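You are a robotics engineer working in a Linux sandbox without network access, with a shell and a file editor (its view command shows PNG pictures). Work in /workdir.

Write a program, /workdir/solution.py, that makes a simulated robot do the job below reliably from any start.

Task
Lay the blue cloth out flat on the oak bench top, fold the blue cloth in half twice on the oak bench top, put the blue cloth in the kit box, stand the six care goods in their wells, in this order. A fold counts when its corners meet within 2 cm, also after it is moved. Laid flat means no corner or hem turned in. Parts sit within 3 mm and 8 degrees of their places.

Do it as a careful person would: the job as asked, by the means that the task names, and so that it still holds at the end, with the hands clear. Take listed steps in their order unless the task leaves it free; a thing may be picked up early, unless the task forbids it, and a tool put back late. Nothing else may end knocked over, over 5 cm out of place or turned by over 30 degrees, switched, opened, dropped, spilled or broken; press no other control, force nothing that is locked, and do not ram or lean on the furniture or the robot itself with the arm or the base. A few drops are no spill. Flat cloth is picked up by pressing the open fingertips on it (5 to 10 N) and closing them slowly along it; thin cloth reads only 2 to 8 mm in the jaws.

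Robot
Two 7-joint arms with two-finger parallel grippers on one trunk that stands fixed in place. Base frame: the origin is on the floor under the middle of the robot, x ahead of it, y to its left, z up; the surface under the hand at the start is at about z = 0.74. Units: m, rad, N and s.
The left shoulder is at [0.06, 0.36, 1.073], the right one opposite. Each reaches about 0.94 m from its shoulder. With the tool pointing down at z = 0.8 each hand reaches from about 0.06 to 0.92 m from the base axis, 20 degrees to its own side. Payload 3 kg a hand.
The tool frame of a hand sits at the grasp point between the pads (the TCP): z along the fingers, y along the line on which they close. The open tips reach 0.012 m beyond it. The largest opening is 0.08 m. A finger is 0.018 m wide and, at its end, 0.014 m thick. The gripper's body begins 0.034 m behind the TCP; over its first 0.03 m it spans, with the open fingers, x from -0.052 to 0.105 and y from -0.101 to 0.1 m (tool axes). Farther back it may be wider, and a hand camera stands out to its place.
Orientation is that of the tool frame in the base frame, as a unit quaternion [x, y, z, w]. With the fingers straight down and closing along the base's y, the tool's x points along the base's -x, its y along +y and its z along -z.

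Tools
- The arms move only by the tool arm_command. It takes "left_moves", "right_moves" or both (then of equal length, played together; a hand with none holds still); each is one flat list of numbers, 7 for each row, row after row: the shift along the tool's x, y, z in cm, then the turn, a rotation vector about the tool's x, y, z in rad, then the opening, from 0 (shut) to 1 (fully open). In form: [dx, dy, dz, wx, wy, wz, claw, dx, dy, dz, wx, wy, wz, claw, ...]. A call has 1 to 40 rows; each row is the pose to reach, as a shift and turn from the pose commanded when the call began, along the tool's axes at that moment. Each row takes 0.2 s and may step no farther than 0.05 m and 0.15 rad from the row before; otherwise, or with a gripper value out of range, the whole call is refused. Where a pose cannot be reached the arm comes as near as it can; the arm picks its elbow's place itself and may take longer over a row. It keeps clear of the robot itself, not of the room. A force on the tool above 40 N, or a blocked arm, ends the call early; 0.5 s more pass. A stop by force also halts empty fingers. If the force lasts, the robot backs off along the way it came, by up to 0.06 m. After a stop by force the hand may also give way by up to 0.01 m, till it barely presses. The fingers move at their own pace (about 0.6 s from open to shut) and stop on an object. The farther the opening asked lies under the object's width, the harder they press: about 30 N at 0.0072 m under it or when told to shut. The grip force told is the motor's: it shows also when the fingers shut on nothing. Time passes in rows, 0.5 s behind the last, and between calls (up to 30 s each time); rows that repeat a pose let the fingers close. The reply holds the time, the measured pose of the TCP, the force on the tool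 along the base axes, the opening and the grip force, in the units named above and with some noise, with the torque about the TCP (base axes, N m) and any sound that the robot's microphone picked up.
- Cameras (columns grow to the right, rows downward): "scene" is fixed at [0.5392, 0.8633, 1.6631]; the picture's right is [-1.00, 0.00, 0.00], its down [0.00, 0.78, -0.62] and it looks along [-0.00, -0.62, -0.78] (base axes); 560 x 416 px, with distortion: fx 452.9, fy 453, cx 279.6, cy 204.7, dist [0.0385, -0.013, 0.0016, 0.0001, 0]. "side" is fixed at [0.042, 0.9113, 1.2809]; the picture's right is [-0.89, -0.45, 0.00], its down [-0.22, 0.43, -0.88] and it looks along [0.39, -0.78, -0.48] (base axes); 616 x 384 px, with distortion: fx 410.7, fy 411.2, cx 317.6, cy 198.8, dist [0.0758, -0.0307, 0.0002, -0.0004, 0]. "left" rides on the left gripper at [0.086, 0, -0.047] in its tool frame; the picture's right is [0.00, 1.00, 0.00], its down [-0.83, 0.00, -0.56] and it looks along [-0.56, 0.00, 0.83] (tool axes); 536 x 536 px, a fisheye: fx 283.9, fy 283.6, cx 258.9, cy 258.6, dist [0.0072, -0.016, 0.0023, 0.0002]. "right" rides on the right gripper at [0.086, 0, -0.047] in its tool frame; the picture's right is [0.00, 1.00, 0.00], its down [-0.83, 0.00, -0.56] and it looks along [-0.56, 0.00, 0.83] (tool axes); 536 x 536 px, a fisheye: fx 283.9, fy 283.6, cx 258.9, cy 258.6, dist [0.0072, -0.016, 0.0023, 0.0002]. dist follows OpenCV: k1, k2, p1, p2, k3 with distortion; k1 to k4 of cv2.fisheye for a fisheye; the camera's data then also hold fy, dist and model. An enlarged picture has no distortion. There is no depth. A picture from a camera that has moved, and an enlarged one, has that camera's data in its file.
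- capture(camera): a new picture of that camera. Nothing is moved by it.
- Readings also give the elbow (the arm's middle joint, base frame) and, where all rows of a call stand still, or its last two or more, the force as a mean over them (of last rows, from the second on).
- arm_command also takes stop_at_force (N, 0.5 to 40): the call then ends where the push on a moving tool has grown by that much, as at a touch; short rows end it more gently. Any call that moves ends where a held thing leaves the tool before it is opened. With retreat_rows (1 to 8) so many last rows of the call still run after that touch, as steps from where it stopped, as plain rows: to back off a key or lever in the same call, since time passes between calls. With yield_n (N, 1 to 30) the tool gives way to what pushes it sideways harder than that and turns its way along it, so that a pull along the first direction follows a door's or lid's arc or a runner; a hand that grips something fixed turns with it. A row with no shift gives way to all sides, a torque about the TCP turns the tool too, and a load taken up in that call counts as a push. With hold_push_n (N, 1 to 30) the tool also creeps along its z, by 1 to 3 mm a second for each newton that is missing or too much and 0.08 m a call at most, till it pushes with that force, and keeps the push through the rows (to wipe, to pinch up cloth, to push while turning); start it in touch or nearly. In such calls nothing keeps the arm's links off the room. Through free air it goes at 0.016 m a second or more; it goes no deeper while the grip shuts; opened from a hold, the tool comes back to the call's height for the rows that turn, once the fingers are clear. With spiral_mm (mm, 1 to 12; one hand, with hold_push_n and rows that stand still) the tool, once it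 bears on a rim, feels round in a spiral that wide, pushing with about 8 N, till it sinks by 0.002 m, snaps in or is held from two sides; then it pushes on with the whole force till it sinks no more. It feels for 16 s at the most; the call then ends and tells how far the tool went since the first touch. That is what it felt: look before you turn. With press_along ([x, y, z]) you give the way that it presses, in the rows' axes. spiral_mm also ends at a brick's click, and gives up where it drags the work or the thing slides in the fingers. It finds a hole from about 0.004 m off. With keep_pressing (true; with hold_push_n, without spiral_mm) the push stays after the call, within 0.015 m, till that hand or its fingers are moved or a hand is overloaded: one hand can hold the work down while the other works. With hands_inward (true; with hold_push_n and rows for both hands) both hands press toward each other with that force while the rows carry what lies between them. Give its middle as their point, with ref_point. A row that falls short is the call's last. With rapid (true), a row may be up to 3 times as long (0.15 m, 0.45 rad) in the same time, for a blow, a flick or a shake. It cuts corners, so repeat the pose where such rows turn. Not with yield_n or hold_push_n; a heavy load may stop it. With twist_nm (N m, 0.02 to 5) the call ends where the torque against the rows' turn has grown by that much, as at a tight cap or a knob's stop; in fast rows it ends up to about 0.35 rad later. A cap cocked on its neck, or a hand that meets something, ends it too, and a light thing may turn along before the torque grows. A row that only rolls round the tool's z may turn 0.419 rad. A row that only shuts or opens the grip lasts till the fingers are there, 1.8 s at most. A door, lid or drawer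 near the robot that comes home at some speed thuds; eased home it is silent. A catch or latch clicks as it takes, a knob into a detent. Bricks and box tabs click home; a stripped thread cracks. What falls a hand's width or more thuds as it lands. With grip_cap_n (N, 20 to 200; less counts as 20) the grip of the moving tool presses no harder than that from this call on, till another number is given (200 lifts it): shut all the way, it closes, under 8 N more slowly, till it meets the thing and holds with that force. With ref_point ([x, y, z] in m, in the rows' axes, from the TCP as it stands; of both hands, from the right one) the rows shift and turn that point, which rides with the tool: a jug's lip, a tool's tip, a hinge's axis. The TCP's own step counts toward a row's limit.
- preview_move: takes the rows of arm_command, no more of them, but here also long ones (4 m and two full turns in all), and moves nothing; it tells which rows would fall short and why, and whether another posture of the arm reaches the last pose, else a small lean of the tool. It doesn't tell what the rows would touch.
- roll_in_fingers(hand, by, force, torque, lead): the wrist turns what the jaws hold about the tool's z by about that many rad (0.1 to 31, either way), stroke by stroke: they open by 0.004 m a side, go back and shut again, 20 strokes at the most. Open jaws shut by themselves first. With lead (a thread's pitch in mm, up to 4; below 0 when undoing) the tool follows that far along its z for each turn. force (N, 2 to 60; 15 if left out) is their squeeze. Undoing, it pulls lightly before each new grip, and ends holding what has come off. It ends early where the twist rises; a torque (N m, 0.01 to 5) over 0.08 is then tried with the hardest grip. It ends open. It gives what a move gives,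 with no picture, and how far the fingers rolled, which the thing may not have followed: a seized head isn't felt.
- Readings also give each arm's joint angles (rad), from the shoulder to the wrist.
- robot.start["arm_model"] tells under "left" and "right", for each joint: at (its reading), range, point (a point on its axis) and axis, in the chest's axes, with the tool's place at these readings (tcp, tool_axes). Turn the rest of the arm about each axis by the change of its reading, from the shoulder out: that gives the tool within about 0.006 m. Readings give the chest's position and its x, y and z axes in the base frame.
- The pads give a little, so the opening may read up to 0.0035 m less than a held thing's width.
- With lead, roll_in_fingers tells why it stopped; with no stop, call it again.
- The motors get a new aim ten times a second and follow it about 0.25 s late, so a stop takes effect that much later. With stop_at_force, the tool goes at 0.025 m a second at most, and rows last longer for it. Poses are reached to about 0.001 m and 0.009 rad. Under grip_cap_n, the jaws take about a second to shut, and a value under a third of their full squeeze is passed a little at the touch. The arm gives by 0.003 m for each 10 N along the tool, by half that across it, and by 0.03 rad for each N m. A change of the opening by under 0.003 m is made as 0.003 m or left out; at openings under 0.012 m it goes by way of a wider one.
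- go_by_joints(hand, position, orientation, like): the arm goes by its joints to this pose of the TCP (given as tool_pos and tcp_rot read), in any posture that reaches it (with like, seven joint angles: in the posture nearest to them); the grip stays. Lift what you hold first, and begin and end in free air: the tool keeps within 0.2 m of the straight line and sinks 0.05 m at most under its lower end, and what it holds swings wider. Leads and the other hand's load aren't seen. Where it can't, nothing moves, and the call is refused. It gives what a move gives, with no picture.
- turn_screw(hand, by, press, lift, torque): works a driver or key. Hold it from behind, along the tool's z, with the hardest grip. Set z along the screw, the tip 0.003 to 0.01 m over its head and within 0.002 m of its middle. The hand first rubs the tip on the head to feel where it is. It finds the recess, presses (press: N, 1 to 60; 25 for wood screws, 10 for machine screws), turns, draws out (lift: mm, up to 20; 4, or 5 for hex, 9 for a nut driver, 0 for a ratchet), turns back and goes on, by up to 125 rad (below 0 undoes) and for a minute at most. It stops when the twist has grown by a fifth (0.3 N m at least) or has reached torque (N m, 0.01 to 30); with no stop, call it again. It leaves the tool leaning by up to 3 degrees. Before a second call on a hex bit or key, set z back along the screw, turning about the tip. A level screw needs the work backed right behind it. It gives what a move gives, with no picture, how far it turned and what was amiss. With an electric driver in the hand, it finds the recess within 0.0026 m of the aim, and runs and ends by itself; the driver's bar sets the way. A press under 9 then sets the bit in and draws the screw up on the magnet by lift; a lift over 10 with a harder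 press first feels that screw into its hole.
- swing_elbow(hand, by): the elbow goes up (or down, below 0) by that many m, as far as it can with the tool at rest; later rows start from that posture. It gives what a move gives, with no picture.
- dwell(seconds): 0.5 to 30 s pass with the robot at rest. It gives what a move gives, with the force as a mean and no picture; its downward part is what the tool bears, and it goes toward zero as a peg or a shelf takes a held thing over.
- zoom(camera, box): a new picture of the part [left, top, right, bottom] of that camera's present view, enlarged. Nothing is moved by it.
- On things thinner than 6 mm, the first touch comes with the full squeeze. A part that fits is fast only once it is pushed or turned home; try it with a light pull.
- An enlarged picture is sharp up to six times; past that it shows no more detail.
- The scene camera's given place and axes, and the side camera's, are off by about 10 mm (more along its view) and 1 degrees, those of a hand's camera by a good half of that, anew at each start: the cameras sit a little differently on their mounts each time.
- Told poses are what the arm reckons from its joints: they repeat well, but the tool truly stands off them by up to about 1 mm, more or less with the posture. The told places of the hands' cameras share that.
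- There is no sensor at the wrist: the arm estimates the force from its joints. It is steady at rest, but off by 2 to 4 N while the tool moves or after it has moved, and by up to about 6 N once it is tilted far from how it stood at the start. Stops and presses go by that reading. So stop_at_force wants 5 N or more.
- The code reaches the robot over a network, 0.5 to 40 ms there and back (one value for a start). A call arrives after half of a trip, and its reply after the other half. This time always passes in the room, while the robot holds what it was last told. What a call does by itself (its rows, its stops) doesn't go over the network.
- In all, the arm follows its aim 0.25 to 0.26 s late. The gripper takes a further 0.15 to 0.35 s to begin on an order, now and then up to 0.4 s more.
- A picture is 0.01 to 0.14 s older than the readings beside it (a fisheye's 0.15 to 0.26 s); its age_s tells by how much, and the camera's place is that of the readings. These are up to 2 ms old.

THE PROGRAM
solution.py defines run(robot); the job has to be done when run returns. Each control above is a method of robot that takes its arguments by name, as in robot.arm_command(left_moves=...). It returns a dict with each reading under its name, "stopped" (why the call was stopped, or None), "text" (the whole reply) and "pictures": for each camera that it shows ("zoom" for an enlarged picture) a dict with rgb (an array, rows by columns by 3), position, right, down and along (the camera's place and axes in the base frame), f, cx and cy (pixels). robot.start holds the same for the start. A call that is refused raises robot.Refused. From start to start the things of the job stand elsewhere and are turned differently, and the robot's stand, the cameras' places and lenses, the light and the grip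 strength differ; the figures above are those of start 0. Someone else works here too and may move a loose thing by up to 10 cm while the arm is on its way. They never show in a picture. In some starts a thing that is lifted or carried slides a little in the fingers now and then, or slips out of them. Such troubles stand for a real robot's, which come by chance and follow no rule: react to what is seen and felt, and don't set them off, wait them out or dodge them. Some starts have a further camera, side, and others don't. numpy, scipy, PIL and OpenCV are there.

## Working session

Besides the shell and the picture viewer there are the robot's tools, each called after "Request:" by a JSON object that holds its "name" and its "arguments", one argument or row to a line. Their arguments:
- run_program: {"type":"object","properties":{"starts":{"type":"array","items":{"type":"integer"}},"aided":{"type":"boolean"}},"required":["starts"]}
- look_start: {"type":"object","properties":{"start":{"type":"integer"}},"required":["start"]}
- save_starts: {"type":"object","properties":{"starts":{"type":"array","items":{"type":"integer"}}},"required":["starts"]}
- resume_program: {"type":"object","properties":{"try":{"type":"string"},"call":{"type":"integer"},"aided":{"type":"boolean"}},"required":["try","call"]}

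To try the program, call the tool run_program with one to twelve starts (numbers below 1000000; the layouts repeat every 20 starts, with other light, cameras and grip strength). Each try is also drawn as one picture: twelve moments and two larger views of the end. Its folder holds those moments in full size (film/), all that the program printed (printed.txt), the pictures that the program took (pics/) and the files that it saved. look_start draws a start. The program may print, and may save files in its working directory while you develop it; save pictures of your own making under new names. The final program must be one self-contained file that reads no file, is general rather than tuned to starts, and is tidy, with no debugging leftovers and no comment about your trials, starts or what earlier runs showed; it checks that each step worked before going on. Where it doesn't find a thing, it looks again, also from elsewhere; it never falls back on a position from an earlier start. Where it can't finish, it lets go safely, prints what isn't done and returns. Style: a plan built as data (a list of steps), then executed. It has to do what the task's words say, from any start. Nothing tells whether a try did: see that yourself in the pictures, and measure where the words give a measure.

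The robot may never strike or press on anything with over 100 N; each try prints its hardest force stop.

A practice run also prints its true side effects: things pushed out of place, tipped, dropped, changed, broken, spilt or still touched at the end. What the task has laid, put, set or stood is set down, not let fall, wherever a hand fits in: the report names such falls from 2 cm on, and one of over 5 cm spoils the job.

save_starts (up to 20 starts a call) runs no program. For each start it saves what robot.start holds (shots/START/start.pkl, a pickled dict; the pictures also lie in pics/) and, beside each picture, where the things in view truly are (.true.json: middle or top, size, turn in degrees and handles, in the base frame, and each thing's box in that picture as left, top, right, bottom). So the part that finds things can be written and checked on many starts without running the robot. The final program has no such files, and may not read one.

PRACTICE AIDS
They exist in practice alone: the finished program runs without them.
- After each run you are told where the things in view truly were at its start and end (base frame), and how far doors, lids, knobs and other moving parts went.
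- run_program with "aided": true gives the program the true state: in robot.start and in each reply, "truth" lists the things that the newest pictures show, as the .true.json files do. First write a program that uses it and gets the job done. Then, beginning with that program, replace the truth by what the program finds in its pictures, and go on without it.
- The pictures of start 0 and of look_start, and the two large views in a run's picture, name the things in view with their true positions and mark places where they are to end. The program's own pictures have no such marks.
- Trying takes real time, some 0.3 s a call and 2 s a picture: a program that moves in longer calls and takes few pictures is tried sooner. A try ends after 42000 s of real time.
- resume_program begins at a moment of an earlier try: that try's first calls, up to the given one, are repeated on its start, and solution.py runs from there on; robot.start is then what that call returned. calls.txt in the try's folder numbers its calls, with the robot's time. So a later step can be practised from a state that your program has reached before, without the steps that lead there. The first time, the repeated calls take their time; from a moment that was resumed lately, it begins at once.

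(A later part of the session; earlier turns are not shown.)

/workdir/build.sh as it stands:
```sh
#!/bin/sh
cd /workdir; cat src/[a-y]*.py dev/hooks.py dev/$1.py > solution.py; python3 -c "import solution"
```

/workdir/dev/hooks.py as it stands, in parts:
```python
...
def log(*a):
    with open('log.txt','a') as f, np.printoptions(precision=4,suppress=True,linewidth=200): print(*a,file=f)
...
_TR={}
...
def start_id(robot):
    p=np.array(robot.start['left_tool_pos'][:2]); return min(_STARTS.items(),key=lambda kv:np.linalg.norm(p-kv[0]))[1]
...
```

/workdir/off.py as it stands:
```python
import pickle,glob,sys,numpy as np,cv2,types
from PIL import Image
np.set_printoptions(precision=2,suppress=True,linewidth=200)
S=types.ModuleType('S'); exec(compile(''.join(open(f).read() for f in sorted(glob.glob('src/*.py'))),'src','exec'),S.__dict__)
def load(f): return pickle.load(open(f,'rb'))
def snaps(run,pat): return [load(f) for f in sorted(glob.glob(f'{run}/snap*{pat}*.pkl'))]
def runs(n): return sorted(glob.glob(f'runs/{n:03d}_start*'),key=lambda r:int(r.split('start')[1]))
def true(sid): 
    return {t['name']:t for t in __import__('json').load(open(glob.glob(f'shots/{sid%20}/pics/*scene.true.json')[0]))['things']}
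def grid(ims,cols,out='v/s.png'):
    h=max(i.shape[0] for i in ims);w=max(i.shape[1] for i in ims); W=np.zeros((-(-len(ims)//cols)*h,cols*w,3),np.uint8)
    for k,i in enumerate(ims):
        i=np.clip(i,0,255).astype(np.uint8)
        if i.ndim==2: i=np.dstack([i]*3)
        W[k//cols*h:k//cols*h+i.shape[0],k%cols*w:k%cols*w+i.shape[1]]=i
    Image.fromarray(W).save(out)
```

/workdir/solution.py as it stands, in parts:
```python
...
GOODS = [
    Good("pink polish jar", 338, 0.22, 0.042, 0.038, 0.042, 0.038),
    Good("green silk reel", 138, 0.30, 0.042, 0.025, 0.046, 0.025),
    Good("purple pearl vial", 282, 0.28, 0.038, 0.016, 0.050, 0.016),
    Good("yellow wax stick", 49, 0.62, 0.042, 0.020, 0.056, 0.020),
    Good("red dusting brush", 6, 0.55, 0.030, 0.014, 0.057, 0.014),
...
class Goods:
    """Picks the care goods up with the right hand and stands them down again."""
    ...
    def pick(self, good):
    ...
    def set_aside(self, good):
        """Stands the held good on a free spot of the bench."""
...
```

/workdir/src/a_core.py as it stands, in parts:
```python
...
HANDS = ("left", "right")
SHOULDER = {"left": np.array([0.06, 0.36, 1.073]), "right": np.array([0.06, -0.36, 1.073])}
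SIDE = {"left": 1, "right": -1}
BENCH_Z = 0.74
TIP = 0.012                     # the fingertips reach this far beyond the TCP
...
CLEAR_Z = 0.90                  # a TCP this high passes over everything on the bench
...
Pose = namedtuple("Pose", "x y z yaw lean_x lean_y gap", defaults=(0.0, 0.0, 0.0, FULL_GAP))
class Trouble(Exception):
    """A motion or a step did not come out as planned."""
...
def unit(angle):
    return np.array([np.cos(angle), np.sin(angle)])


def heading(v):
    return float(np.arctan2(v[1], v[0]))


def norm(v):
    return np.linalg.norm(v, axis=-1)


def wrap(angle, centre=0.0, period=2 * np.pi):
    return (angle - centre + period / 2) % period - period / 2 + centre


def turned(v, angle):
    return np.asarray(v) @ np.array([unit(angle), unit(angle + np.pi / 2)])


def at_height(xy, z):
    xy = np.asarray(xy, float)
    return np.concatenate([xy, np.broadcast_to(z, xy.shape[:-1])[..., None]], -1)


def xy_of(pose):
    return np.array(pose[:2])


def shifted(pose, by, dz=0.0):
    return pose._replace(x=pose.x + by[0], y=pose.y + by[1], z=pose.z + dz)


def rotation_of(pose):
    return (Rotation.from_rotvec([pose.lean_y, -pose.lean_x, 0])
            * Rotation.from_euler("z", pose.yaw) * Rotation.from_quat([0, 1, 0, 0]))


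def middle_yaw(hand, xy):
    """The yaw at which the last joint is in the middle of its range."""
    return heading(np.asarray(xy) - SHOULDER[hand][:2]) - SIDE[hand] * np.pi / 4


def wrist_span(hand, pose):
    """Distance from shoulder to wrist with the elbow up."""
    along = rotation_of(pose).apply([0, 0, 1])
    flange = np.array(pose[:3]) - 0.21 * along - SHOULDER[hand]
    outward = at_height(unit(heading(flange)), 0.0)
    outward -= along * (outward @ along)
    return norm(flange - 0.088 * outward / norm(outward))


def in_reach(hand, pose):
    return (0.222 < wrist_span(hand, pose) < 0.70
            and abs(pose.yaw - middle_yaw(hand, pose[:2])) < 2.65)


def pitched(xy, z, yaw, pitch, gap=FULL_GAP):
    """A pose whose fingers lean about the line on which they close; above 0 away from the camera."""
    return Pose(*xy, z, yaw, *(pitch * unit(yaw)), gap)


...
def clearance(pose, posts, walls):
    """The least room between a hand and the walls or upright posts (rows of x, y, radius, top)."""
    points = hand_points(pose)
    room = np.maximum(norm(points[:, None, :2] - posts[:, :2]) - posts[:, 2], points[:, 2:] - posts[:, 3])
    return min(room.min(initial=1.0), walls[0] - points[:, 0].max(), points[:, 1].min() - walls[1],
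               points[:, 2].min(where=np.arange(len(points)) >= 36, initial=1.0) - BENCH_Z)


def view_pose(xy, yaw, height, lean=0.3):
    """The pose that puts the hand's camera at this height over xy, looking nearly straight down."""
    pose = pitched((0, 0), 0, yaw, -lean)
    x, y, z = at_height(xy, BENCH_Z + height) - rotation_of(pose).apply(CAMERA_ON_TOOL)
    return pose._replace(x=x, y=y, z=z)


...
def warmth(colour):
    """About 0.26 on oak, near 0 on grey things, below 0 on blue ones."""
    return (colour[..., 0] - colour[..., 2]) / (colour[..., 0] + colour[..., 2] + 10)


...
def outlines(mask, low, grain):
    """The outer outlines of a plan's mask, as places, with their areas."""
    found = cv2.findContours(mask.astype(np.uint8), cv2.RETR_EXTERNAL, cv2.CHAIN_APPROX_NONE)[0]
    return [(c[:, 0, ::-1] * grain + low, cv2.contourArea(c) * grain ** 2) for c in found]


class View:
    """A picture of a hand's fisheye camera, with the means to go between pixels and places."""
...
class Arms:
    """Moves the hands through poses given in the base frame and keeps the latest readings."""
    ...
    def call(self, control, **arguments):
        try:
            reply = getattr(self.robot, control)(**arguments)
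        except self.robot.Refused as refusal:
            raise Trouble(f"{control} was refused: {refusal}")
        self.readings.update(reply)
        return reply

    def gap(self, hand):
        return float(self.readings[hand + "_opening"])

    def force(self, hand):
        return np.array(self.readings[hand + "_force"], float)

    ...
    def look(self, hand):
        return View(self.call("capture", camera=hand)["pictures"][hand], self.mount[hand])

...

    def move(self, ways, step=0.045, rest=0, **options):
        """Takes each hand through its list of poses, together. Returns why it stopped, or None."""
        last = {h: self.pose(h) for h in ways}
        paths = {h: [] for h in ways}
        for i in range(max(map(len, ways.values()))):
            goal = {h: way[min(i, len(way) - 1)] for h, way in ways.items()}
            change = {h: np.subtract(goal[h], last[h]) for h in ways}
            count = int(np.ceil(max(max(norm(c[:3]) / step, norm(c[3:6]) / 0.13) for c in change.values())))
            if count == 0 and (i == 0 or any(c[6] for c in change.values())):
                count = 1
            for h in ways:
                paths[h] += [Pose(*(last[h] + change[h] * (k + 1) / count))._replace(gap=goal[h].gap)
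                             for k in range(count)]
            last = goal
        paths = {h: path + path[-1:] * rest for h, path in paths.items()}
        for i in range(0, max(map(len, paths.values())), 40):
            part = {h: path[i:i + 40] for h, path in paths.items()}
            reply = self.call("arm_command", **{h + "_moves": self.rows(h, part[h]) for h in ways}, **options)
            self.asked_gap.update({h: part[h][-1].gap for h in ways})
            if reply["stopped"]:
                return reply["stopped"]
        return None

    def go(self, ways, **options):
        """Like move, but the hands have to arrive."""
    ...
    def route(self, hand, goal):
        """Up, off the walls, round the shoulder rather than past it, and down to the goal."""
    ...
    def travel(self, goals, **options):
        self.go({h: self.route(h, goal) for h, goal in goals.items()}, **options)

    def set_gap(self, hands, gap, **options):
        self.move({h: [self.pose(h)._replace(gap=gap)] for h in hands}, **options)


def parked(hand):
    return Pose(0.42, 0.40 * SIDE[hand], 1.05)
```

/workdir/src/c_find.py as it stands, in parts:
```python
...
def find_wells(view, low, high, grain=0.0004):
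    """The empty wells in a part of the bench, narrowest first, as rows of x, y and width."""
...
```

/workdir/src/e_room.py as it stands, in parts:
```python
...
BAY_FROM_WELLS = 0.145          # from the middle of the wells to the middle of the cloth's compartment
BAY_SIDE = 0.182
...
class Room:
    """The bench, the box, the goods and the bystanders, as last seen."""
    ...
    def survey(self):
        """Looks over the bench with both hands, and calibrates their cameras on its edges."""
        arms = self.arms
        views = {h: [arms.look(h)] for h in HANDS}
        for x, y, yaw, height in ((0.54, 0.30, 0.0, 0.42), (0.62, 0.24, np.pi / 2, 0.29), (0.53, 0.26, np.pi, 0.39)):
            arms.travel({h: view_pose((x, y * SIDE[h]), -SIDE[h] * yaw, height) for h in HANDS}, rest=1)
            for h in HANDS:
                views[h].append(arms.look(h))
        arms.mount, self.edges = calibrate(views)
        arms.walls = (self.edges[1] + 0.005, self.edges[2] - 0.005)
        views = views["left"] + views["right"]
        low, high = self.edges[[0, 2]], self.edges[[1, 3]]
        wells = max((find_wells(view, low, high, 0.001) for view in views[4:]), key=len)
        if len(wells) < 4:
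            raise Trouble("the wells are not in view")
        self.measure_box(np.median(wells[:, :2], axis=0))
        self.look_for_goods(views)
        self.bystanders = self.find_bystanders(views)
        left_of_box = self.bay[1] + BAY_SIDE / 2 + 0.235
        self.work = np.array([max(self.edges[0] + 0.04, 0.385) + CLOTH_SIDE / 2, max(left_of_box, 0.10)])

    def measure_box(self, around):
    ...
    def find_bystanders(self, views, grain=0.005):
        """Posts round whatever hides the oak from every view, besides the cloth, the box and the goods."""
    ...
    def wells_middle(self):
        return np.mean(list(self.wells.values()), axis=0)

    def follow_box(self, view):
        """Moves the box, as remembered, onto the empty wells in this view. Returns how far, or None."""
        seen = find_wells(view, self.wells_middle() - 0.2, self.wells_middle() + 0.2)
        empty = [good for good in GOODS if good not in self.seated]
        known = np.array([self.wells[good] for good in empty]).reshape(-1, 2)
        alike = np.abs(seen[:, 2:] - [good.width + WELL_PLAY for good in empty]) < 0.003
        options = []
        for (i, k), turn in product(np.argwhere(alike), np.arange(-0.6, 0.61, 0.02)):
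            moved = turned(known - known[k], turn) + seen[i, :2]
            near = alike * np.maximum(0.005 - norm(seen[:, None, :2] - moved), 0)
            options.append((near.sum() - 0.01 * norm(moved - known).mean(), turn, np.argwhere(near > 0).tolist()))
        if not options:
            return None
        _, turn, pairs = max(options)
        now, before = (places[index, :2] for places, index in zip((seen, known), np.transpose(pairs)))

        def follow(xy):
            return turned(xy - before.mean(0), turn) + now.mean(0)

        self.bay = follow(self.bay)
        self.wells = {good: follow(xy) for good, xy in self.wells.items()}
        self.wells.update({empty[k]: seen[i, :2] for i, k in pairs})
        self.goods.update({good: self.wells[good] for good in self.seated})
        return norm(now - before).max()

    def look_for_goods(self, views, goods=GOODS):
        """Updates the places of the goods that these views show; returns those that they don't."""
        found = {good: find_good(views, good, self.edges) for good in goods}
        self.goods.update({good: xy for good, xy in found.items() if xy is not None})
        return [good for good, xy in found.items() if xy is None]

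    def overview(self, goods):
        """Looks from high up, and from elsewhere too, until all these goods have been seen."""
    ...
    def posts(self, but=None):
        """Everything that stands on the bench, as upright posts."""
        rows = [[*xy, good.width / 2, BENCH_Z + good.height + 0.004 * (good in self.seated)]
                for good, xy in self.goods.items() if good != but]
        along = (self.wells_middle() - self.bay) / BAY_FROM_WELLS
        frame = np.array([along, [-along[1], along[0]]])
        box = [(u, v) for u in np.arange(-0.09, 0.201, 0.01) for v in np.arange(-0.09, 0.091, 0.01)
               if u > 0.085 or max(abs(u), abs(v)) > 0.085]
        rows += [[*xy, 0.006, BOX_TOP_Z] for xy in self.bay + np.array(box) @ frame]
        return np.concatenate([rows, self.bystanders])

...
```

View /workdir/v/s.png

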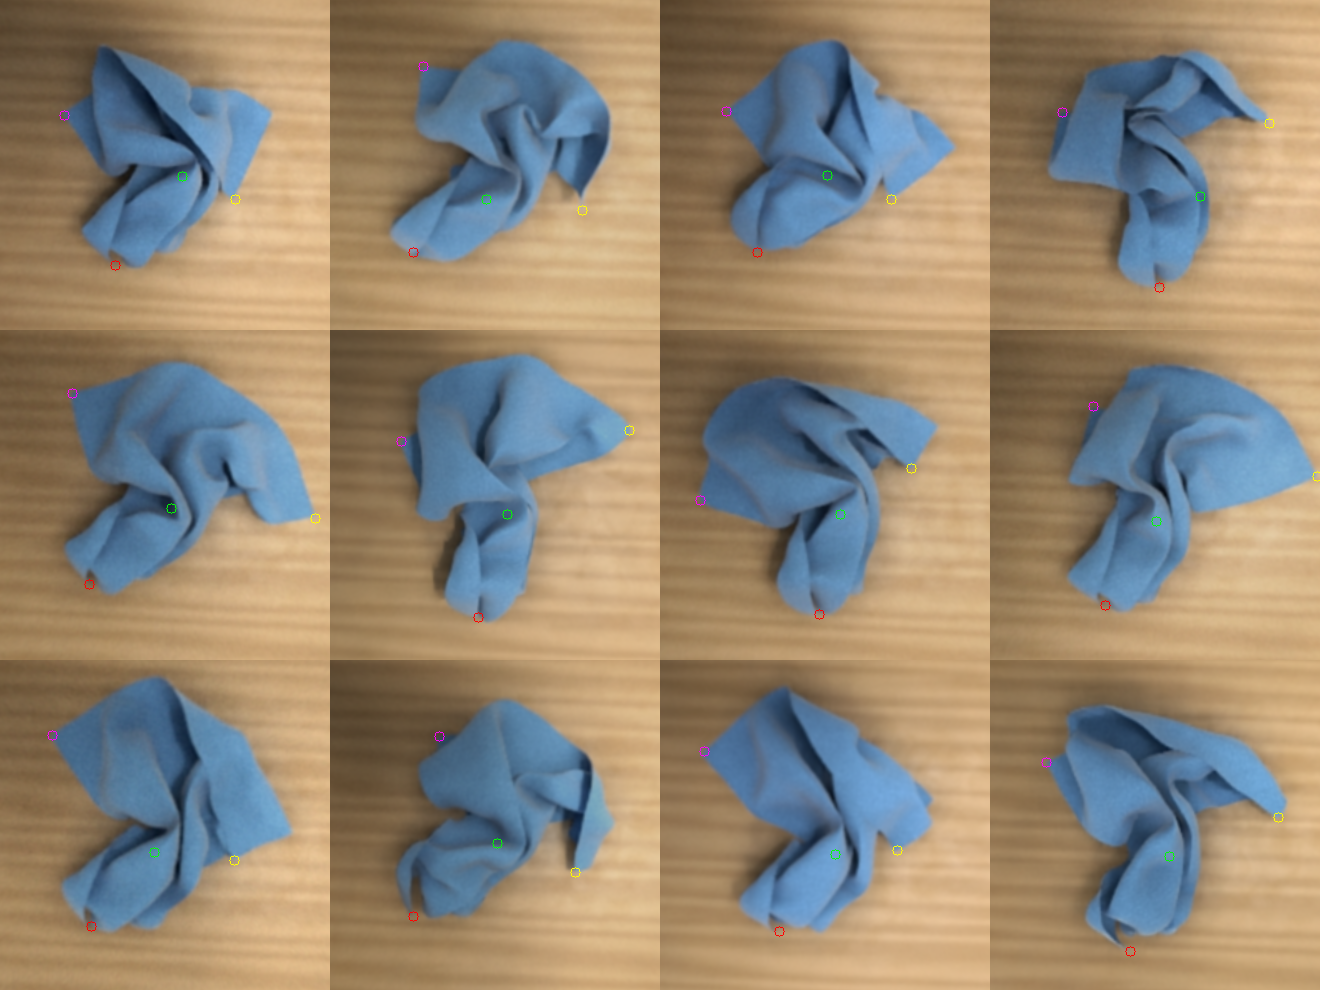

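```bash
cd /workdir; cat > src/d_shape.py <<'E'

# ---------------------------------------------------------------- the cloth's outline

CLOTH_SIDE = 0.29
STEP = 0.002                    # between the points of an outline

# inward: heading of the bisector; squareness: near 1 for a right angle with straight legs
Vertex = namedtuple("Vertex", "index xy inward angle squareness")


def cross(a, b):
    return a[..., 0] * b[..., 1] - a[..., 1] * b[..., 0]


class Shape:
    """The outline of the cloth from above, counter-clockwise."""

    def __init__(self, outline):
        ring = np.vstack([outline, outline[:1]])
        run = np.r_[0, np.cumsum(norm(np.diff(ring, axis=0)))]
        points = np.array([np.interp(np.arange(0, run[-1], STEP), run, column) for column in ring.T]).T
        area = cross(points, np.roll(points, -1, 0)).sum() / 2
        self.points, self.area = points[::int(np.sign(area))], abs(area)
        moments = cv2.moments(np.float32(self.points))
        self.middle = np.array([moments["m10"], moments["m01"]]) / moments["m00"]
        frame = cv2.boxPoints(cv2.minAreaRect(np.float32(self.points * 1000))) / 1000
        self.centre = frame.mean(0)
        self.sides = sorted((frame[1] - frame[0], frame[2] - frame[1]), key=norm)
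        self.missing = norm(frame[:, None] - self.points).min(1).max()      # of the worst corner of the frame
        self.vertices = self.find_vertices()

    def stretch(self, first, last):
        return self.points[np.arange(first, last + 1) % len(self.points)]

    def find_vertices(self, leg=14):
        ahead, behind = (np.roll(self.points, k, 0) - self.points for k in (-leg, leg))
        angle = np.arctan2(cross(ahead, behind), (ahead * behind).sum(1)) % (2 * np.pi)
        sharpest = np.min([np.roll(angle, k) for k in range(-leg, leg + 1)], axis=0)
        vertices = []
        for i in np.flatnonzero((angle == sharpest) & (angle < 2.4)):
            legs = [self.stretch(i + 2, i + 25), self.stretch(i - 25, i - 2)[::-1]]
            opening = (heading(legs[1][-1] - legs[1][0]) - heading(legs[0][-1] - legs[0][0])) % (2 * np.pi)
            squareness = np.exp(-((opening - np.pi / 2) / 0.35) ** 2 - (max(map(bulge, legs)) / 0.005) ** 2)
            vertices.append(Vertex(i, self.points[i], heading(ahead[i]) + angle[i] / 2, angle[i], squareness))
        return vertices

    def bulge_between(self, a, b):
        """How far the outline strays from the straight line between two vertices, on the nearer way round."""
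        i, j = sorted((a.index, b.index))
        return min(bulge(self.stretch(i, j)), bulge(self.stretch(j, i + len(self.points))))

    def is_oblong(self, short, long, within):
        """Whether it fills a rectangle of this size out to its corners."""
        size = norm(np.array(self.sides))
        return bool(np.abs(size - [short, long]).max() < within and self.missing < within + 0.004
                    and self.area > (size[0] - within) * (size[1] - within))


def bulge(points):
    chord = points[-1] - points[0]
    return np.abs(cross(points - points[0], chord)).max() / max(norm(chord), 1e-6)


def pair_merit(shape, a, b):
    """How likely two vertices are the ends of one hem."""
    length = norm(a.xy - b.xy)
    hem = np.exp(-(shape.bulge_between(a, b) / 0.025) ** 2 - ((length - CLOTH_SIDE + 0.005) / 0.03) ** 2)
    pointed = sum(min(2.4 - vertex.angle, 0.8) for vertex in (a, b))
    return a.squareness + b.squareness + 2 * hem + 0.5 * pointed + 2 * (1 - abs(length / CLOTH_SIDE - 1))
E
sed -i '/^CLOTH_SIDE = 0.29$/d' src/e_room.py
python3 - <<'E'
s=open('/workdir/src/e_room.py').read()
s=s.replace('''        left_of_box = self.bay[1] + BAY_SIDE / 2 + 0.235
        self.work = np.array([max(self.edges[0] + 0.04, 0.385) + CLOTH_SIDE / 2, max(left_of_box, 0.10)])
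''','''        left_of_box = self.bay[1] + BAY_SIDE / 2 + 0.055 + CLOTH_SIDE / 2
        self.work = np.array([max(self.edges[0] + 0.03, 0.385) + CLOTH_SIDE / 2, max(left_of_box, 0.08)])
''')
s=s.replace('''        along = (self.wells_middle() - self.bay) / BAY_FROM_WELLS
        frame = np.array([along, [-along[1], along[0]]])
''','')
s=s.replace("self.bay + np.array(box) @ frame]","self.bay + turned(box, self.box_heading())]")
s=s.replace('''    def follow_box''','''    def box_heading(self):
        return heading(self.wells_middle() - self.bay)

    def follow_box''')
open('/workdir/src/e_room.py','w').write(s)
s=open('/workdir/src/a_core.py').read()
s=s.replace('''def wrist_span(hand, pose):
    """Distance from shoulder to wrist with the elbow up."""
    along = rotation_of(pose).apply([0, 0, 1])
    flange = np.array(pose[:3]) - 0.21 * along - SHOULDER[hand]
    outward = at_height(unit(heading(flange)), 0.0)
    outward -= along * (outward @ along)
    return norm(flange - 0.088 * outward / norm(outward))


def in_reach(hand, pose):
    return (0.222 < wrist_span(hand, pose) < 0.70
            and abs(pose.yaw - middle_yaw(hand, pose[:2])) < 2.65)
''','''def wrist_of(hand, pose):
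    """From the shoulder to the wrist, with the elbow up."""
    along = rotation_of(pose).apply([0, 0, 1])
    flange = np.array(pose[:3]) - 0.21 * along - SHOULDER[hand]
    outward = at_height(unit(heading(flange)), 0.0)
    outward -= along * (outward @ along)
    return flange - 0.088 * outward / norm(outward)


def in_reach(hand, pose):
    return 0.222 < norm(wrist_of(hand, pose)) < 0.70 and abs(pose.yaw - middle_yaw(hand, pose[:2])) < 2.65


def within_reach(hand, pose):
    """The pose, leant towards or away from the shoulder as little as it takes to reach it."""
    outward = unit(heading(xy_of(pose) - SHOULDER[hand][:2]))
    for lean in sorted(np.arange(-0.7, 0.9, 0.05), key=abs):
        leant = pose._replace(lean_x=pose.lean_x + lean * outward[0], lean_y=pose.lean_y + lean * outward[1])
        if 0.235 < norm(wrist_of(hand, leant)) < 0.69:
            return leant
    return pose


def arm_balls(hand, pose):
    """Balls that cover a hand and its forearm, as rows of x, y, z and radius."""
    on_tool = np.array([(0, y, -0.065, 0.04) for y in np.linspace(-0.07, 0.07, 5)]
                       + [(x, 0, -0.055, 0.027) for x in (-0.028, 0.05, 0.085)]
                       + [(0, 0, z, 0.055) for z in (-0.13, -0.17, -0.21, -0.25)])
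    wrist = wrist_of(hand, pose)
    sag = np.sqrt(max(0.365 ** 2 - norm(wrist / 2) ** 2, 0.0))
    forearm = SHOULDER[hand] + np.linspace(wrist, 0.45 * wrist + [0, 0, sag], 8)
    return np.vstack([np.c_[rotation_of(pose).apply(on_tool[:, :3]) + pose[:3], on_tool[:, 3]],
                      at_height(forearm, 0.07)])


def room_between(a, b):
    """The least room between two sets of balls."""
    return (norm(a[:, None, :3] - b[:, :3]) - a[:, 3:] - b[:, 3]).min()
''')
open('/workdir/src/a_core.py','w').write(s)
E
cat > src/g_cloth.py <<'E'


# ---------------------------------------------------------------- handling the cloth

TOUCH_Z = BENCH_Z + TIP + 0.006     # of the TCP, just short of pressing on the cloth
PINCH_GAP = 0.044
PINCH_FORCE = 7


class Cloth:
    """Looks at the cloth, spreads it, folds it and carries it."""

    def __init__(self, arms, room):
        self.arms, self.room = arms, room
        self.shape = None
        self.tried = []

    def outline_in(self, view, grain=0.001):
        room = self.room
        low, high = room.edges[[0, 2]] + 0.003, room.edges[[1, 3]] - 0.003
        plan = view.plan(low, high, BENCH_Z + 0.002, grain)
        blue = ((warmth(plan) < -0.02) & (plan[..., 1] > plan[..., 0])).astype(np.uint8)
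        box = room.bay + turned([(-0.1, -0.1), (-0.1, 0.1), (0.21, 0.1), (0.21, -0.1)], room.box_heading())
        in_box = cv2.fillConvexPoly(np.zeros_like(blue), np.int32((box - low)[:, ::-1] / grain), 1)
        blue &= (in_box == 0) | (plan[..., 1] > 1.28 * plan[..., 0] + 3)
        found = outlines(cv2.morphologyEx(blue, cv2.MORPH_OPEN, np.ones((3, 3))), low, grain)
        outline, area = max(found, key=lambda f: f[1], default=(None, 0.0))
        return Shape(outline) if area > 0.004 else None

    def see(self):
        """Finds the cloth's outline from above; looks from elsewhere if it is not under the camera."""
        arms, around = self.arms, self.room.work
        waiting = Pose(around[0] - 0.08, around[1] - 0.44, 0.98, np.pi / 2)
        for shift in ((0, 0), (0, 0.25), (0.1, 0.1), (-0.1, 0.1)):
            above = view_pose(around - [0, 0.02], -np.pi / 2, 0.40, 0.45)
            arms.travel({"left": within_reach("left", above), "right": waiting}, rest=1)
            self.shape = self.outline_in(arms.look("left"))
            arms.look("right")
            if self.shape and norm(self.shape.middle - around) < 0.13:
                return self.shape
            around = self.shape.middle if self.shape else self.room.work + shift
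            around = np.array([around[0], max(around[1], self.room.work[1] - 0.03)])
        raise Trouble("the cloth is not to be seen")

    # ------------------------------------------------------------ pinching and laying

    def pinch_poses(self, hand, xy, ridge, gap, swings=(0,)):
        """Poses that pinch up a ridge of about this heading at xy, the plainest first, with their cost."""
        middle, options = middle_yaw(hand, xy), []
        for flip, swing, pitch in product((0, np.pi), swings, (0, -0.15, 0.15, -0.3, 0.3, 0.45)):
            pose = pitched(xy, TOUCH_Z, wrap(ridge + flip + swing, middle), pitch, gap)
            if in_reach(hand, pose) and self.room.clearance(pose) > 0.004 and (hand, *np.round(xy, 2)) not in self.tried:
                options.append((0.5 * abs(swing) + abs(pitch) + 0.03 * abs(pose.yaw - middle), pose))
        return sorted(options)

    def pinch_pair(self, spots, swings=(0,), turn=0.0):
        """Poses for both hands that leave room between the arms, and their cost; None if there are none."""
        options = [[(cost, pose, arm_balls(hand, pose)) for cost, pose in self.pinch_poses(hand, *spot, swings)
                    if abs(pose.yaw + turn - middle_yaw(hand, self.room.work + [0, 0.12 * SIDE[hand]])) < 2.3]
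                   for hand, spot in zip(HANDS, spots)]
        for left, right in sorted(product(*options), key=lambda pair: pair[0][0] + pair[1][0]):
            if room_between(left[2], right[2]) > 0.025:
                return left[0] + right[0], dict(left=left[1], right=right[1])
        return None

    def pinch(self, poses, give=0.0):
        """Presses the open fingertips on the cloth and shuts them slowly; two hands give way to each other."""
        arms = self.arms
        arms.go({h: arms.route(h, within_reach(h, p._replace(z=p.z + 0.09))) + [p] for h, p in poses.items()})
        middle = np.mean([xy_of(p) for p in poses.values()], axis=0)
        ways = {}
        for hand, pose in poses.items():
            inward = unit(heading(middle - xy_of(pose)))
            drift = inward * give * pose.gap / 2 * abs(cross(unit(pose.yaw), inward))
            ways[hand] = [shifted(pose, drift * k)._replace(gap=pose.gap * (1 - k)) for k in np.linspace(0, 1, 9)]
        arms.move(ways, lead=3, rest=4, hold_push_n=PINCH_FORCE)
        arms.go({h: [shifted(arms.pose(h), (0, 0), 0.03)] for h in poses}, lead=1)
        log('pinched',{h:arms.gap(h) for h in poses})
        for h in poses: arms.look(h)
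        self.check_hold(poses)

    def check_hold(self, hands):
        if min(map(self.arms.gap, hands)) < 0.0007:
            raise Trouble("the cloth is not in the fingers")

    def smooth_off(self, hands, gap, give=0.0):
        """Opens the fingers while they press lightly, which irons the pinch out, and lifts them."""
        arms = self.arms
        poses = {h: arms.pose(h) for h in hands}
        middle = np.mean([xy_of(p) for p in poses.values()], axis=0)
        ways = {}
        for hand, pose in poses.items():
            outward = unit(heading(xy_of(pose) - middle))
            drift = outward * give * gap / 2 * abs(cross(unit(pose.yaw), outward))
            ways[hand] = [shifted(pose, drift * k)._replace(gap=gap * k) for k in np.linspace(0, 1, 5)]
        arms.move(ways, lead=1, rest=2, hold_push_n=4)
        arms.go({h: [within_reach(h, shifted(arms.pose(h), (0, 0), 0.08))] for h in hands})

    def carry(self, poses, stations):
        """Takes two hands as a pair through stations (middle, height, turn so far, width)."""
        across = xy_of(poses["left"]) - xy_of(poses["right"])
        ways = {hand: [] for hand in HANDS}
        for (middle, z, turn, width), hand in product(stations, HANDS):
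            pose = poses[hand]
            xy = middle + SIDE[hand] * width / 2 * unit(heading(across) + turn)
            ways[hand].append(within_reach(hand, Pose(*xy, z, pose.yaw + turn, *turned(pose[4:6], turn), 0.0)))
        return ways

    # ------------------------------------------------------------ spreading

    def spot_at(self, vertex):
        inset = np.clip(0.027 / np.tan(vertex.angle / 2), 0.02, 0.035)
        return vertex.xy + inset * unit(vertex.inward), vertex.inward, PINCH_GAP

    def best_pair(self, shape):
        """The poses for the two vertices that are most worth holding, or None."""
        pairs = [(pair_merit(shape, a, b), a, b) for a, b in permutations(shape.vertices, 2)
                 if norm(a.xy - b.xy) > 0.13 and abs(wrap(heading(a.xy - b.xy) - np.pi / 2)) < 1.75]
        pairs = [(m + CHEAT[0](a, b), a, b) for m, a, b in pairs]
        best = (-np.inf, None)
        for merit, a, b in sorted(pairs, key=lambda pair: -pair[0]):
            if merit < best[0]:
                break
            spots = [self.spot_at(a), self.spot_at(b)]
            turn = wrap(np.pi / 2 - heading(spots[0][0] - spots[1][0]))
            found = self.pinch_pair(spots, (0, -0.4, 0.4, -0.8, 0.8), turn)
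            log('  pair',round(merit,2),a.xy,b.xy,round(a.squareness,2),round(b.squareness,2),found and round(found[0],2))
            if found and merit - 0.5 * found[0] - 0.2 * abs(turn) > best[0]:
                best = (merit - 0.5 * found[0] - 0.2 * abs(turn), found[1])
        return best[1] if best[0] > max((pair[0] for pair in pairs), default=0) - 1.5 else None

    def tow(self, shape):
        """Drags the cloth to the middle of the work square with the left hand."""
        arms, way = self.arms, self.room.work - shape.middle
        ahead = shape.points[np.argmax((shape.points - shape.middle) @ way
                                       - 3 * np.abs(cross(shape.points - shape.middle, way)))]
        share = 0.7 if shape.area > 0.4 * CLOTH_SIDE ** 2 else 0.1
        options = self.pinch_poses("left", shape.middle + share * (ahead - shape.middle), heading(way), 0.06,
                                   (0, -0.5, 0.5, -1.0, 1.0))
        if not options:
            raise Trouble("the cloth is out of reach")
        self.pinch({"left": options[0][1]})
        there = within_reach("left", shifted(arms.pose("left"), way))
        arms.go({"left": [there, there._replace(z=TOUCH_Z + 0.012)]})
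        arms.set_gap(["left"], 0.05)

    def stretch_and_lay(self, shape, poses):
        """Hangs the cloth from both hands, draws it taut and lays it down behind them."""
        arms, work = self.arms, self.room.work
        across = xy_of(poses["left"]) - xy_of(poses["right"])
        turn = wrap(np.pi / 2 - heading(across))
        forward = np.sign(cross(across, shape.middle - xy_of(poses["right"])))
        self.pinch(poses, give=1.0)
        left, right = (xy_of(arms.pose(h)) for h in HANDS)
        middle, width = (left + right) / 2, norm(left - right)
        end = work + [forward * (CLOTH_SIDE / 2 - 0.02), 0]
        start, top = end - [forward * 0.32, -0.02], BENCH_Z + 0.32
        arms.go(self.carry(poses, [(middle + (start - middle) * k ** 2, 0.84 + (top - 0.84) * k ** 0.5, turn * k, width)
                                   for k in np.linspace(0.1, 1, 5)]))
        self.check_hold(HANDS)
        arms.move(self.carry(poses, [(start, top, turn, 0.35)]), step=0.005, stop_at_force=7)
        width = norm(xy_of(arms.pose("left")) - xy_of(arms.pose("right")))
        log('stretched',width,arms.force('left'),arms.force('right'))
        arms.call("capture", camera="scene")
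        end[1] += max(0.0, width - 0.25) * 0.7
        arms.go(self.carry(poses, [(start + (end - start) * k, top + (TOUCH_Z + 0.012 - top) * k, turn, width)
                                   for k in (0.25, 0.5, 0.75, 1)] + [(end, TOUCH_Z, turn, width)]), step=0.035)
        self.smooth_off(HANDS, PINCH_GAP, give=1.0)

    def is_flat(self, shape):
        return shape.is_oblong(CLOTH_SIDE, CLOTH_SIDE, 0.014)

    # ------------------------------------------------------------ folding

    def slip_off(self, hands, way):
        """Opens the fingers a little and wipes the pinched ridge over as they leave."""
        arms = self.arms
        arms.set_gap(hands, 0.03)
        arms.go({h: [shifted(arms.pose(h), way * 0.03, 0.02), within_reach(h, shifted(arms.pose(h), way * 0.05, 0.08))]
                 for h in hands}, step=0.02)

    def fold_across(self, shape, gap=PINCH_GAP):
        """Lifts the middle line with both hands and lays the two hanging halves down together."""
        arms, work = self.arms, self.room.work
        across = max(shape.sides, key=lambda side: abs(side[1]))
        across = across * np.sign(across[1]) * (1 - 0.044 / norm(across))
        found = self.pinch_pair([(shape.centre + SIDE[h] * across / 2, heading(across), gap) for h in HANDS])
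        if not found:
            raise Trouble("the cloth's middle line is out of reach")
        poses, turn, width = found[1], wrap(np.pi / 2 - heading(across)), norm(across)
        self.pinch(poses)
        top, start, end = BENCH_Z + CLOTH_SIDE / 2 + 0.02, work + [0.10, 0], work - [0.10, 0]
        arms.go(self.carry(poses, [(shape.centre, top, 0, width), (start, top, turn, width)]), step=0.025, rest=2)
        self.check_hold(HANDS)
        arms.call("capture", camera="scene")
        arms.go(self.carry(poses, [(end + [0.02, 0], TOUCH_Z + 0.012, turn, width), (end, TOUCH_Z + 0.004, turn, width)]),
                step=0.025)
        self.slip_off(HANDS, unit(np.pi))

    def hang_and_lay(self, pose, end, way, drop):
        """Lifts what the right hand pinches until it hangs, and lays it down along `way`, ending at `end`."""
        arms = self.arms
        top = end.z + drop
        start = shifted(end, -way * (drop + 0.02), drop)
        arms.go({"right": [within_reach("right", p._replace(z=top, gap=0.0)) for p in (pose, start)]}, step=0.025, rest=2)
        self.check_hold(["right"])
        arms.call("capture", camera="scene")
        arms.look("right")
        arms.go({"right": [shifted(end, -way * 0.02, 0.008), end]}, step=0.025)
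        self.slip_off(["right"], way)

    def fold_along(self, shape, gap=0.06):
        """Lifts the strip by its middle with the right hand and lays the two hanging halves down together."""
        options = self.pinch_poses("right", shape.centre, heading(shape.sides[0]), gap)
        if not options:
            raise Trouble("the middle of the strip is out of reach")
        pose = options[0][1]
        self.pinch({"right": pose})
        way = unit(wrap(heading(shape.sides[1]), np.pi / 2, np.pi))
        self.hang_and_lay(pose, shifted(pose, way * 0.07, 0.007)._replace(gap=0.0), way, CLOTH_SIDE / 2)
        self.spine = way

    def stow(self, shape, gap=0.05):
        """Takes the pack by its spine and lays it in the box."""
        room = self.room
        side = max(shape.sides, key=lambda side: abs(side @ self.spine))
        side = side * np.sign(side @ self.spine)
        outward = unit(heading(side))
        options = self.pinch_poses("right", shape.centre + side / 2 - 0.022 * outward, heading(side), gap)
        if not options:
            raise Trouble("the pack's spine is out of reach")
        pose = options[0][1]
        self.pinch({"right": pose})
        way = unit(wrap(room.box_heading(), heading(side), np.pi / 2))
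        end = pitched(room.bay + way * (norm(side) / 2 - 0.022), TOUCH_Z + 0.012,
                      pose.yaw + wrap(heading(way) - heading(side)), 0, 0.0)
        arms, drop = self.arms, norm(side)
        start = shifted(end, -way * (drop - 0.04), drop - 0.02)
        arms.go({"right": [within_reach("right", p._replace(z=BENCH_Z + drop + 0.05, gap=0.0)) for p in (pose, start)]}, step=0.025, rest=2)
        self.check_hold(["right"])
        arms.call("capture", camera="scene")
        arms.look("right")
        arms.go({"right": [start, end]}, step=0.02)
        arms.set_gap(["right"], 0.04)
        arms.go({"right": [shifted(arms.pose("right"), (0, 0), 0.1)]})
E
python3 - <<'E'
s=open('/workdir/src/a_core.py').read()
s=s.replace('def move(self, ways, step=0.045, rest=0, **options):','def move(self, ways, step=0.045, lead=0, rest=0, **options):')
s=s.replace('''        paths = {h: [] for h in ways}
        for i in range(max(map''','''        paths = {h: [last[h]] * lead for h in ways}
        for i in range(max(map''')
open('/workdir/src/a_core.py','w').write(s)
E
cat > dev/e7.py <<'E'
CHEAT=[lambda a,b:0]
def cheat(a,b):
    c=np.array(_TR['blue cloth']['own_corners'])[:,:2]
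    i,j=[int(np.argmin(norm(c-v.xy))) for v in(a,b)]; d=[norm(c[k]-v.xy) for k,v in((i,a),(j,b))]
    q=[np.exp(-(x/.03)**2) for x in d]
    return 3*q[0]*q[1]*((i-j)%2==1)
def report(tag,s):
    c=np.array(_TR['blue cloth']['own_corners'])
    log('SHAPE',tag,'area',round(s.area/CLOTH_SIDE**2,3),'sides',norm(np.array(s.sides)),'missing',round(s.missing,4),'open',_TR['blue cloth']['lies_open'],'top',_TR['blue cloth']['top_z'],'d01,12,23,30,02,13',np.array([norm(c[i]-c[j]) for i,j in((0,1),(1,2),(2,3),(3,0),(0,2),(1,3))]))
def let_go(a):
    hs=[h for h in HANDS if a.asked_gap[h]==0]
    if hs:
        if any(a.gap(h)>.0007 for h in hs): a.move({h:[within_reach(h,a.pose(h)._replace(z=min(a.pose(h).z,.80)))] for h in hs})
        a.set_gap(hs,.05)
def clear_square(a,room):
    G=Goods(a,room); TAG[0]='aside'
    for k in range(2):
      for g in GOODS:
        try:
            if g not in room.goods: room.overview([g])
            if room.goods[g][1]>room.work[1]-.26: G.pick(g); G.set_aside(g)
        except Trouble as e: log('TROUBLE',e); a.move({'right':[a.pose('right')._replace(z=CLEAR_Z)]})
def run(robot):
    sid=start_id(robot); a=Arms(robot); room=Room(a)
    TAG[0]='survey'; room.survey(); log('edges',room.edges,'bay',room.bay,'work',room.work)
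    clear_square(a,room)
    if sid%3: CHEAT[0]=cheat
    C=Cloth(a,room); flat=False
    for k in range(6):
        try:
            TAG[0]=f'see{k}'; s=C.see(); report(k,s); TAG[0]=f'op{k}'
            if C.is_flat(s): flat=True; break
            if k==5: break
            poses=C.best_pair(s)
            if poses: log('R2',[np.array(p) for p in poses.values()]); C.stretch_and_lay(s,poses)
            else: log('TOW'); C.tow(s)
        except Trouble as e: log('TROUBLE',e); let_go(a)
    if not flat: return
    try:
        TAG[0]='f1'; C.fold_across(s,[.044,.06][sid%2]); TAG[0]='see_f1'; s=C.see(); report('f1',s)
        TAG[0]='f2'; C.fold_along(s,[.06,.08][sid//2%2]); TAG[0]='see_f2'; s=C.see(); report('f2',s)
        TAG[0]='box'; C.stow(s); TAG[0]='see_box'; a.travel({'left':parked('left'),'right':view_pose(room.bay,0,.3,.4)}); a.look('right'); report('box',s)
    except Trouble as e: log('TROUBLE',e); let_go(a)
E
./build.sh e7
cat > t11.py <<'E'
from off import *
import time
M=load('mounts6.pkl')
class A: pass
S.log=lambda *a:None; S.CHEAT=[lambda a,b:0]
ims=[]
for r in runs(6):
    sid=int(r.split('start')[1]); T=true(sid); B=np.array(T['oak bench top']['top'][:2])
    V=[S.View(d['pic'],M[sid][h]) for h in S.HANDS for d in snaps(r,'cal?_'+h)]
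    a=A(); room=S.Room(a); room.edges=np.array([B[0]-.35,B[0]+.35,B[1]-.6,B[1]+.6]); a.walls=(room.edges[1]+.005,room.edges[2]-.005)
    c=B+[-.09,-.323]; v=S.View(snaps(r,'near0_right')[0]['pic'],M[sid]['right'])
    room.wells=dict(zip(sorted(S.GOODS,key=lambda g:g.width),S.find_wells(v,c-.22,c+.22)[:,:2])); room.bay=B+[-.09,-.178]
    room.look_for_goods(V); room.bystanders=room.find_bystanders(V); room.work=np.array([max(room.edges[0]+.03,.385)+.145,max(room.bay[1]+.291,.08)])
    C=S.Cloth(a,room); t=time.time(); v=S.View(snaps(r,'near2_left')[0]['pic'],M[sid]['left']); s=C.outline_in(v); t1=time.time()-t
    p0=C.best_pair(s); t2=time.time()-t
    s2=S.Shape(s.points+room.work-s.middle); room.goods={}; p=C.best_pair(s2)
    print(sid,room.work,round(s.area/.0841,2),len(s.vertices),round(t1,1),round(t2,1),p0 is not None,p and [np.array(q)[[0,1,3,4,5]] for q in p.values()], S.norm(S.wrist_of('left',S.view_pose(room.work-[0,.02],-np.pi/2,.4,.45))).round(3), S.room_between(S.arm_balls('left',S.view_pose(room.work-[0,.02],-np.pi/2,.4,.45)),S.arm_balls('right',S.Pose(room.work[0]-.08,room.work[1]-.44,.98,np.pi/2))).round(3))
    lo=s.middle-.14; g=.001; im=v.plan(lo,lo+.28,.742,g)[:280,:280].copy(); P=lambda q:tuple(map(int,((q-lo)/g)[::-1]))
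    for w in s.vertices: cv2.circle(im,P(w.xy),int(3+6*w.squareness),(255,255,0),1); cv2.line(im,P(w.xy),P(w.xy+.02*S.unit(w.inward)),(255,255,0))
    if p:
        for q in p.values(): xy=S.xy_of(q)-room.work+s.middle; d=S.unit(q.yaw+np.pi/2)*q.gap/2; cv2.line(im,P(xy-d),P(xy+d),(255,0,0),2)
    ims.append(im[::-1,::-1])
grid(ims,6)
E
python3 t11.py
```

```text
0 [0.53 0.08] 0.23 8 0.1 1.0 False [array([ 0.46,  0.12, -1.24,  0.  , -0.  ]), array([ 0.56,  0.01,  1.87, -0.  ,  0.  ])] 0.6 0.162
1 [0.57 0.08] 0.25 4 0.1 0.4 True [array([ 0.61,  0.13, -2.45, -0.12, -0.1 ]), array([0.55, 0.02, 0.52, 0.13, 0.07])] 0.624 0.162
2 [0.53 0.08] 0.24 5 0.1 0.2 True [array([ 0.56,  0.14, -1.7 , -0.  , -0.  ]), array([ 0.53, -0.01,  1.52,  0.  ,  0.  ])] 0.6 0.162
3 [0.53 0.12] 0.23 5 0.1 0.3 True [array([ 0.52,  0.19, -0.94,  0.  , -0.  ]), array([0.57, 0.05, 1.53, 0.01, 0.15])] 0.572 0.162
5 [0.53 0.17] 0.29 6 0.2 0.8 False [array([ 0.58,  0.24, -2.16, -0.  , -0.  ]), array([0.5 , 0.08, 1.02, 0.  , 0.  ])] 0.542 0.162
7 [0.53 0.08] 0.28 6 0.1 0.2 True [array([ 0.42,  0.11, -1.01,  0.  , -0.  ]), array([ 0.56, -0.01,  1.57, -0.  ,  0.  ])] 0.6 0.162
8 [0.53 0.17] 0.28 5 0.2 0.5 False [array([ 0.52,  0.25, -1.1 ,  0.  , -0.  ]), array([ 0.57,  0.09,  1.79, -0.  ,  0.  ])] 0.542 0.162
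11 [0.53 0.08] 0.29 6 0.1 0.2 True [array([ 0.44,  0.15, -1.19,  0.  , -0.  ]), array([ 0.54, -0.02,  1.18,  0.  ,  0.  ])] 0.6 0.162
12 [0.62 0.12] 0.31 6 0.1 0.7 False [array([ 0.67,  0.19, -1.79, -0.  , -0.  ]), array([0.6 , 0.04, 1.15, 0.  , 0.  ])] 0.634 0.162
15 [0.62 0.08] 0.23 6 0.1 0.6 False [array([0.57, 0.16, 0.04, 0.15, 0.01]), array([ 0.69,  0.08,  3.2 , -0.  , -0.  ])] 0.66 0.162
16 [0.53 0.08] 0.27 5 0.1 0.5 True [array([ 0.57,  0.15, -1.63, -0.  , -0.  ]), array([0.51, 0.01, 0.85, 0.  , 0.  ])] 0.6 0.162
17 [0.53 0.17] 0.26 5 0.1 0.6 False [array([ 0.56,  0.24, -1.7 , -0.  , -0.  ]), array([0.55, 0.08, 0.66, 0.  , 0.  ])] 0.542 0.162
```

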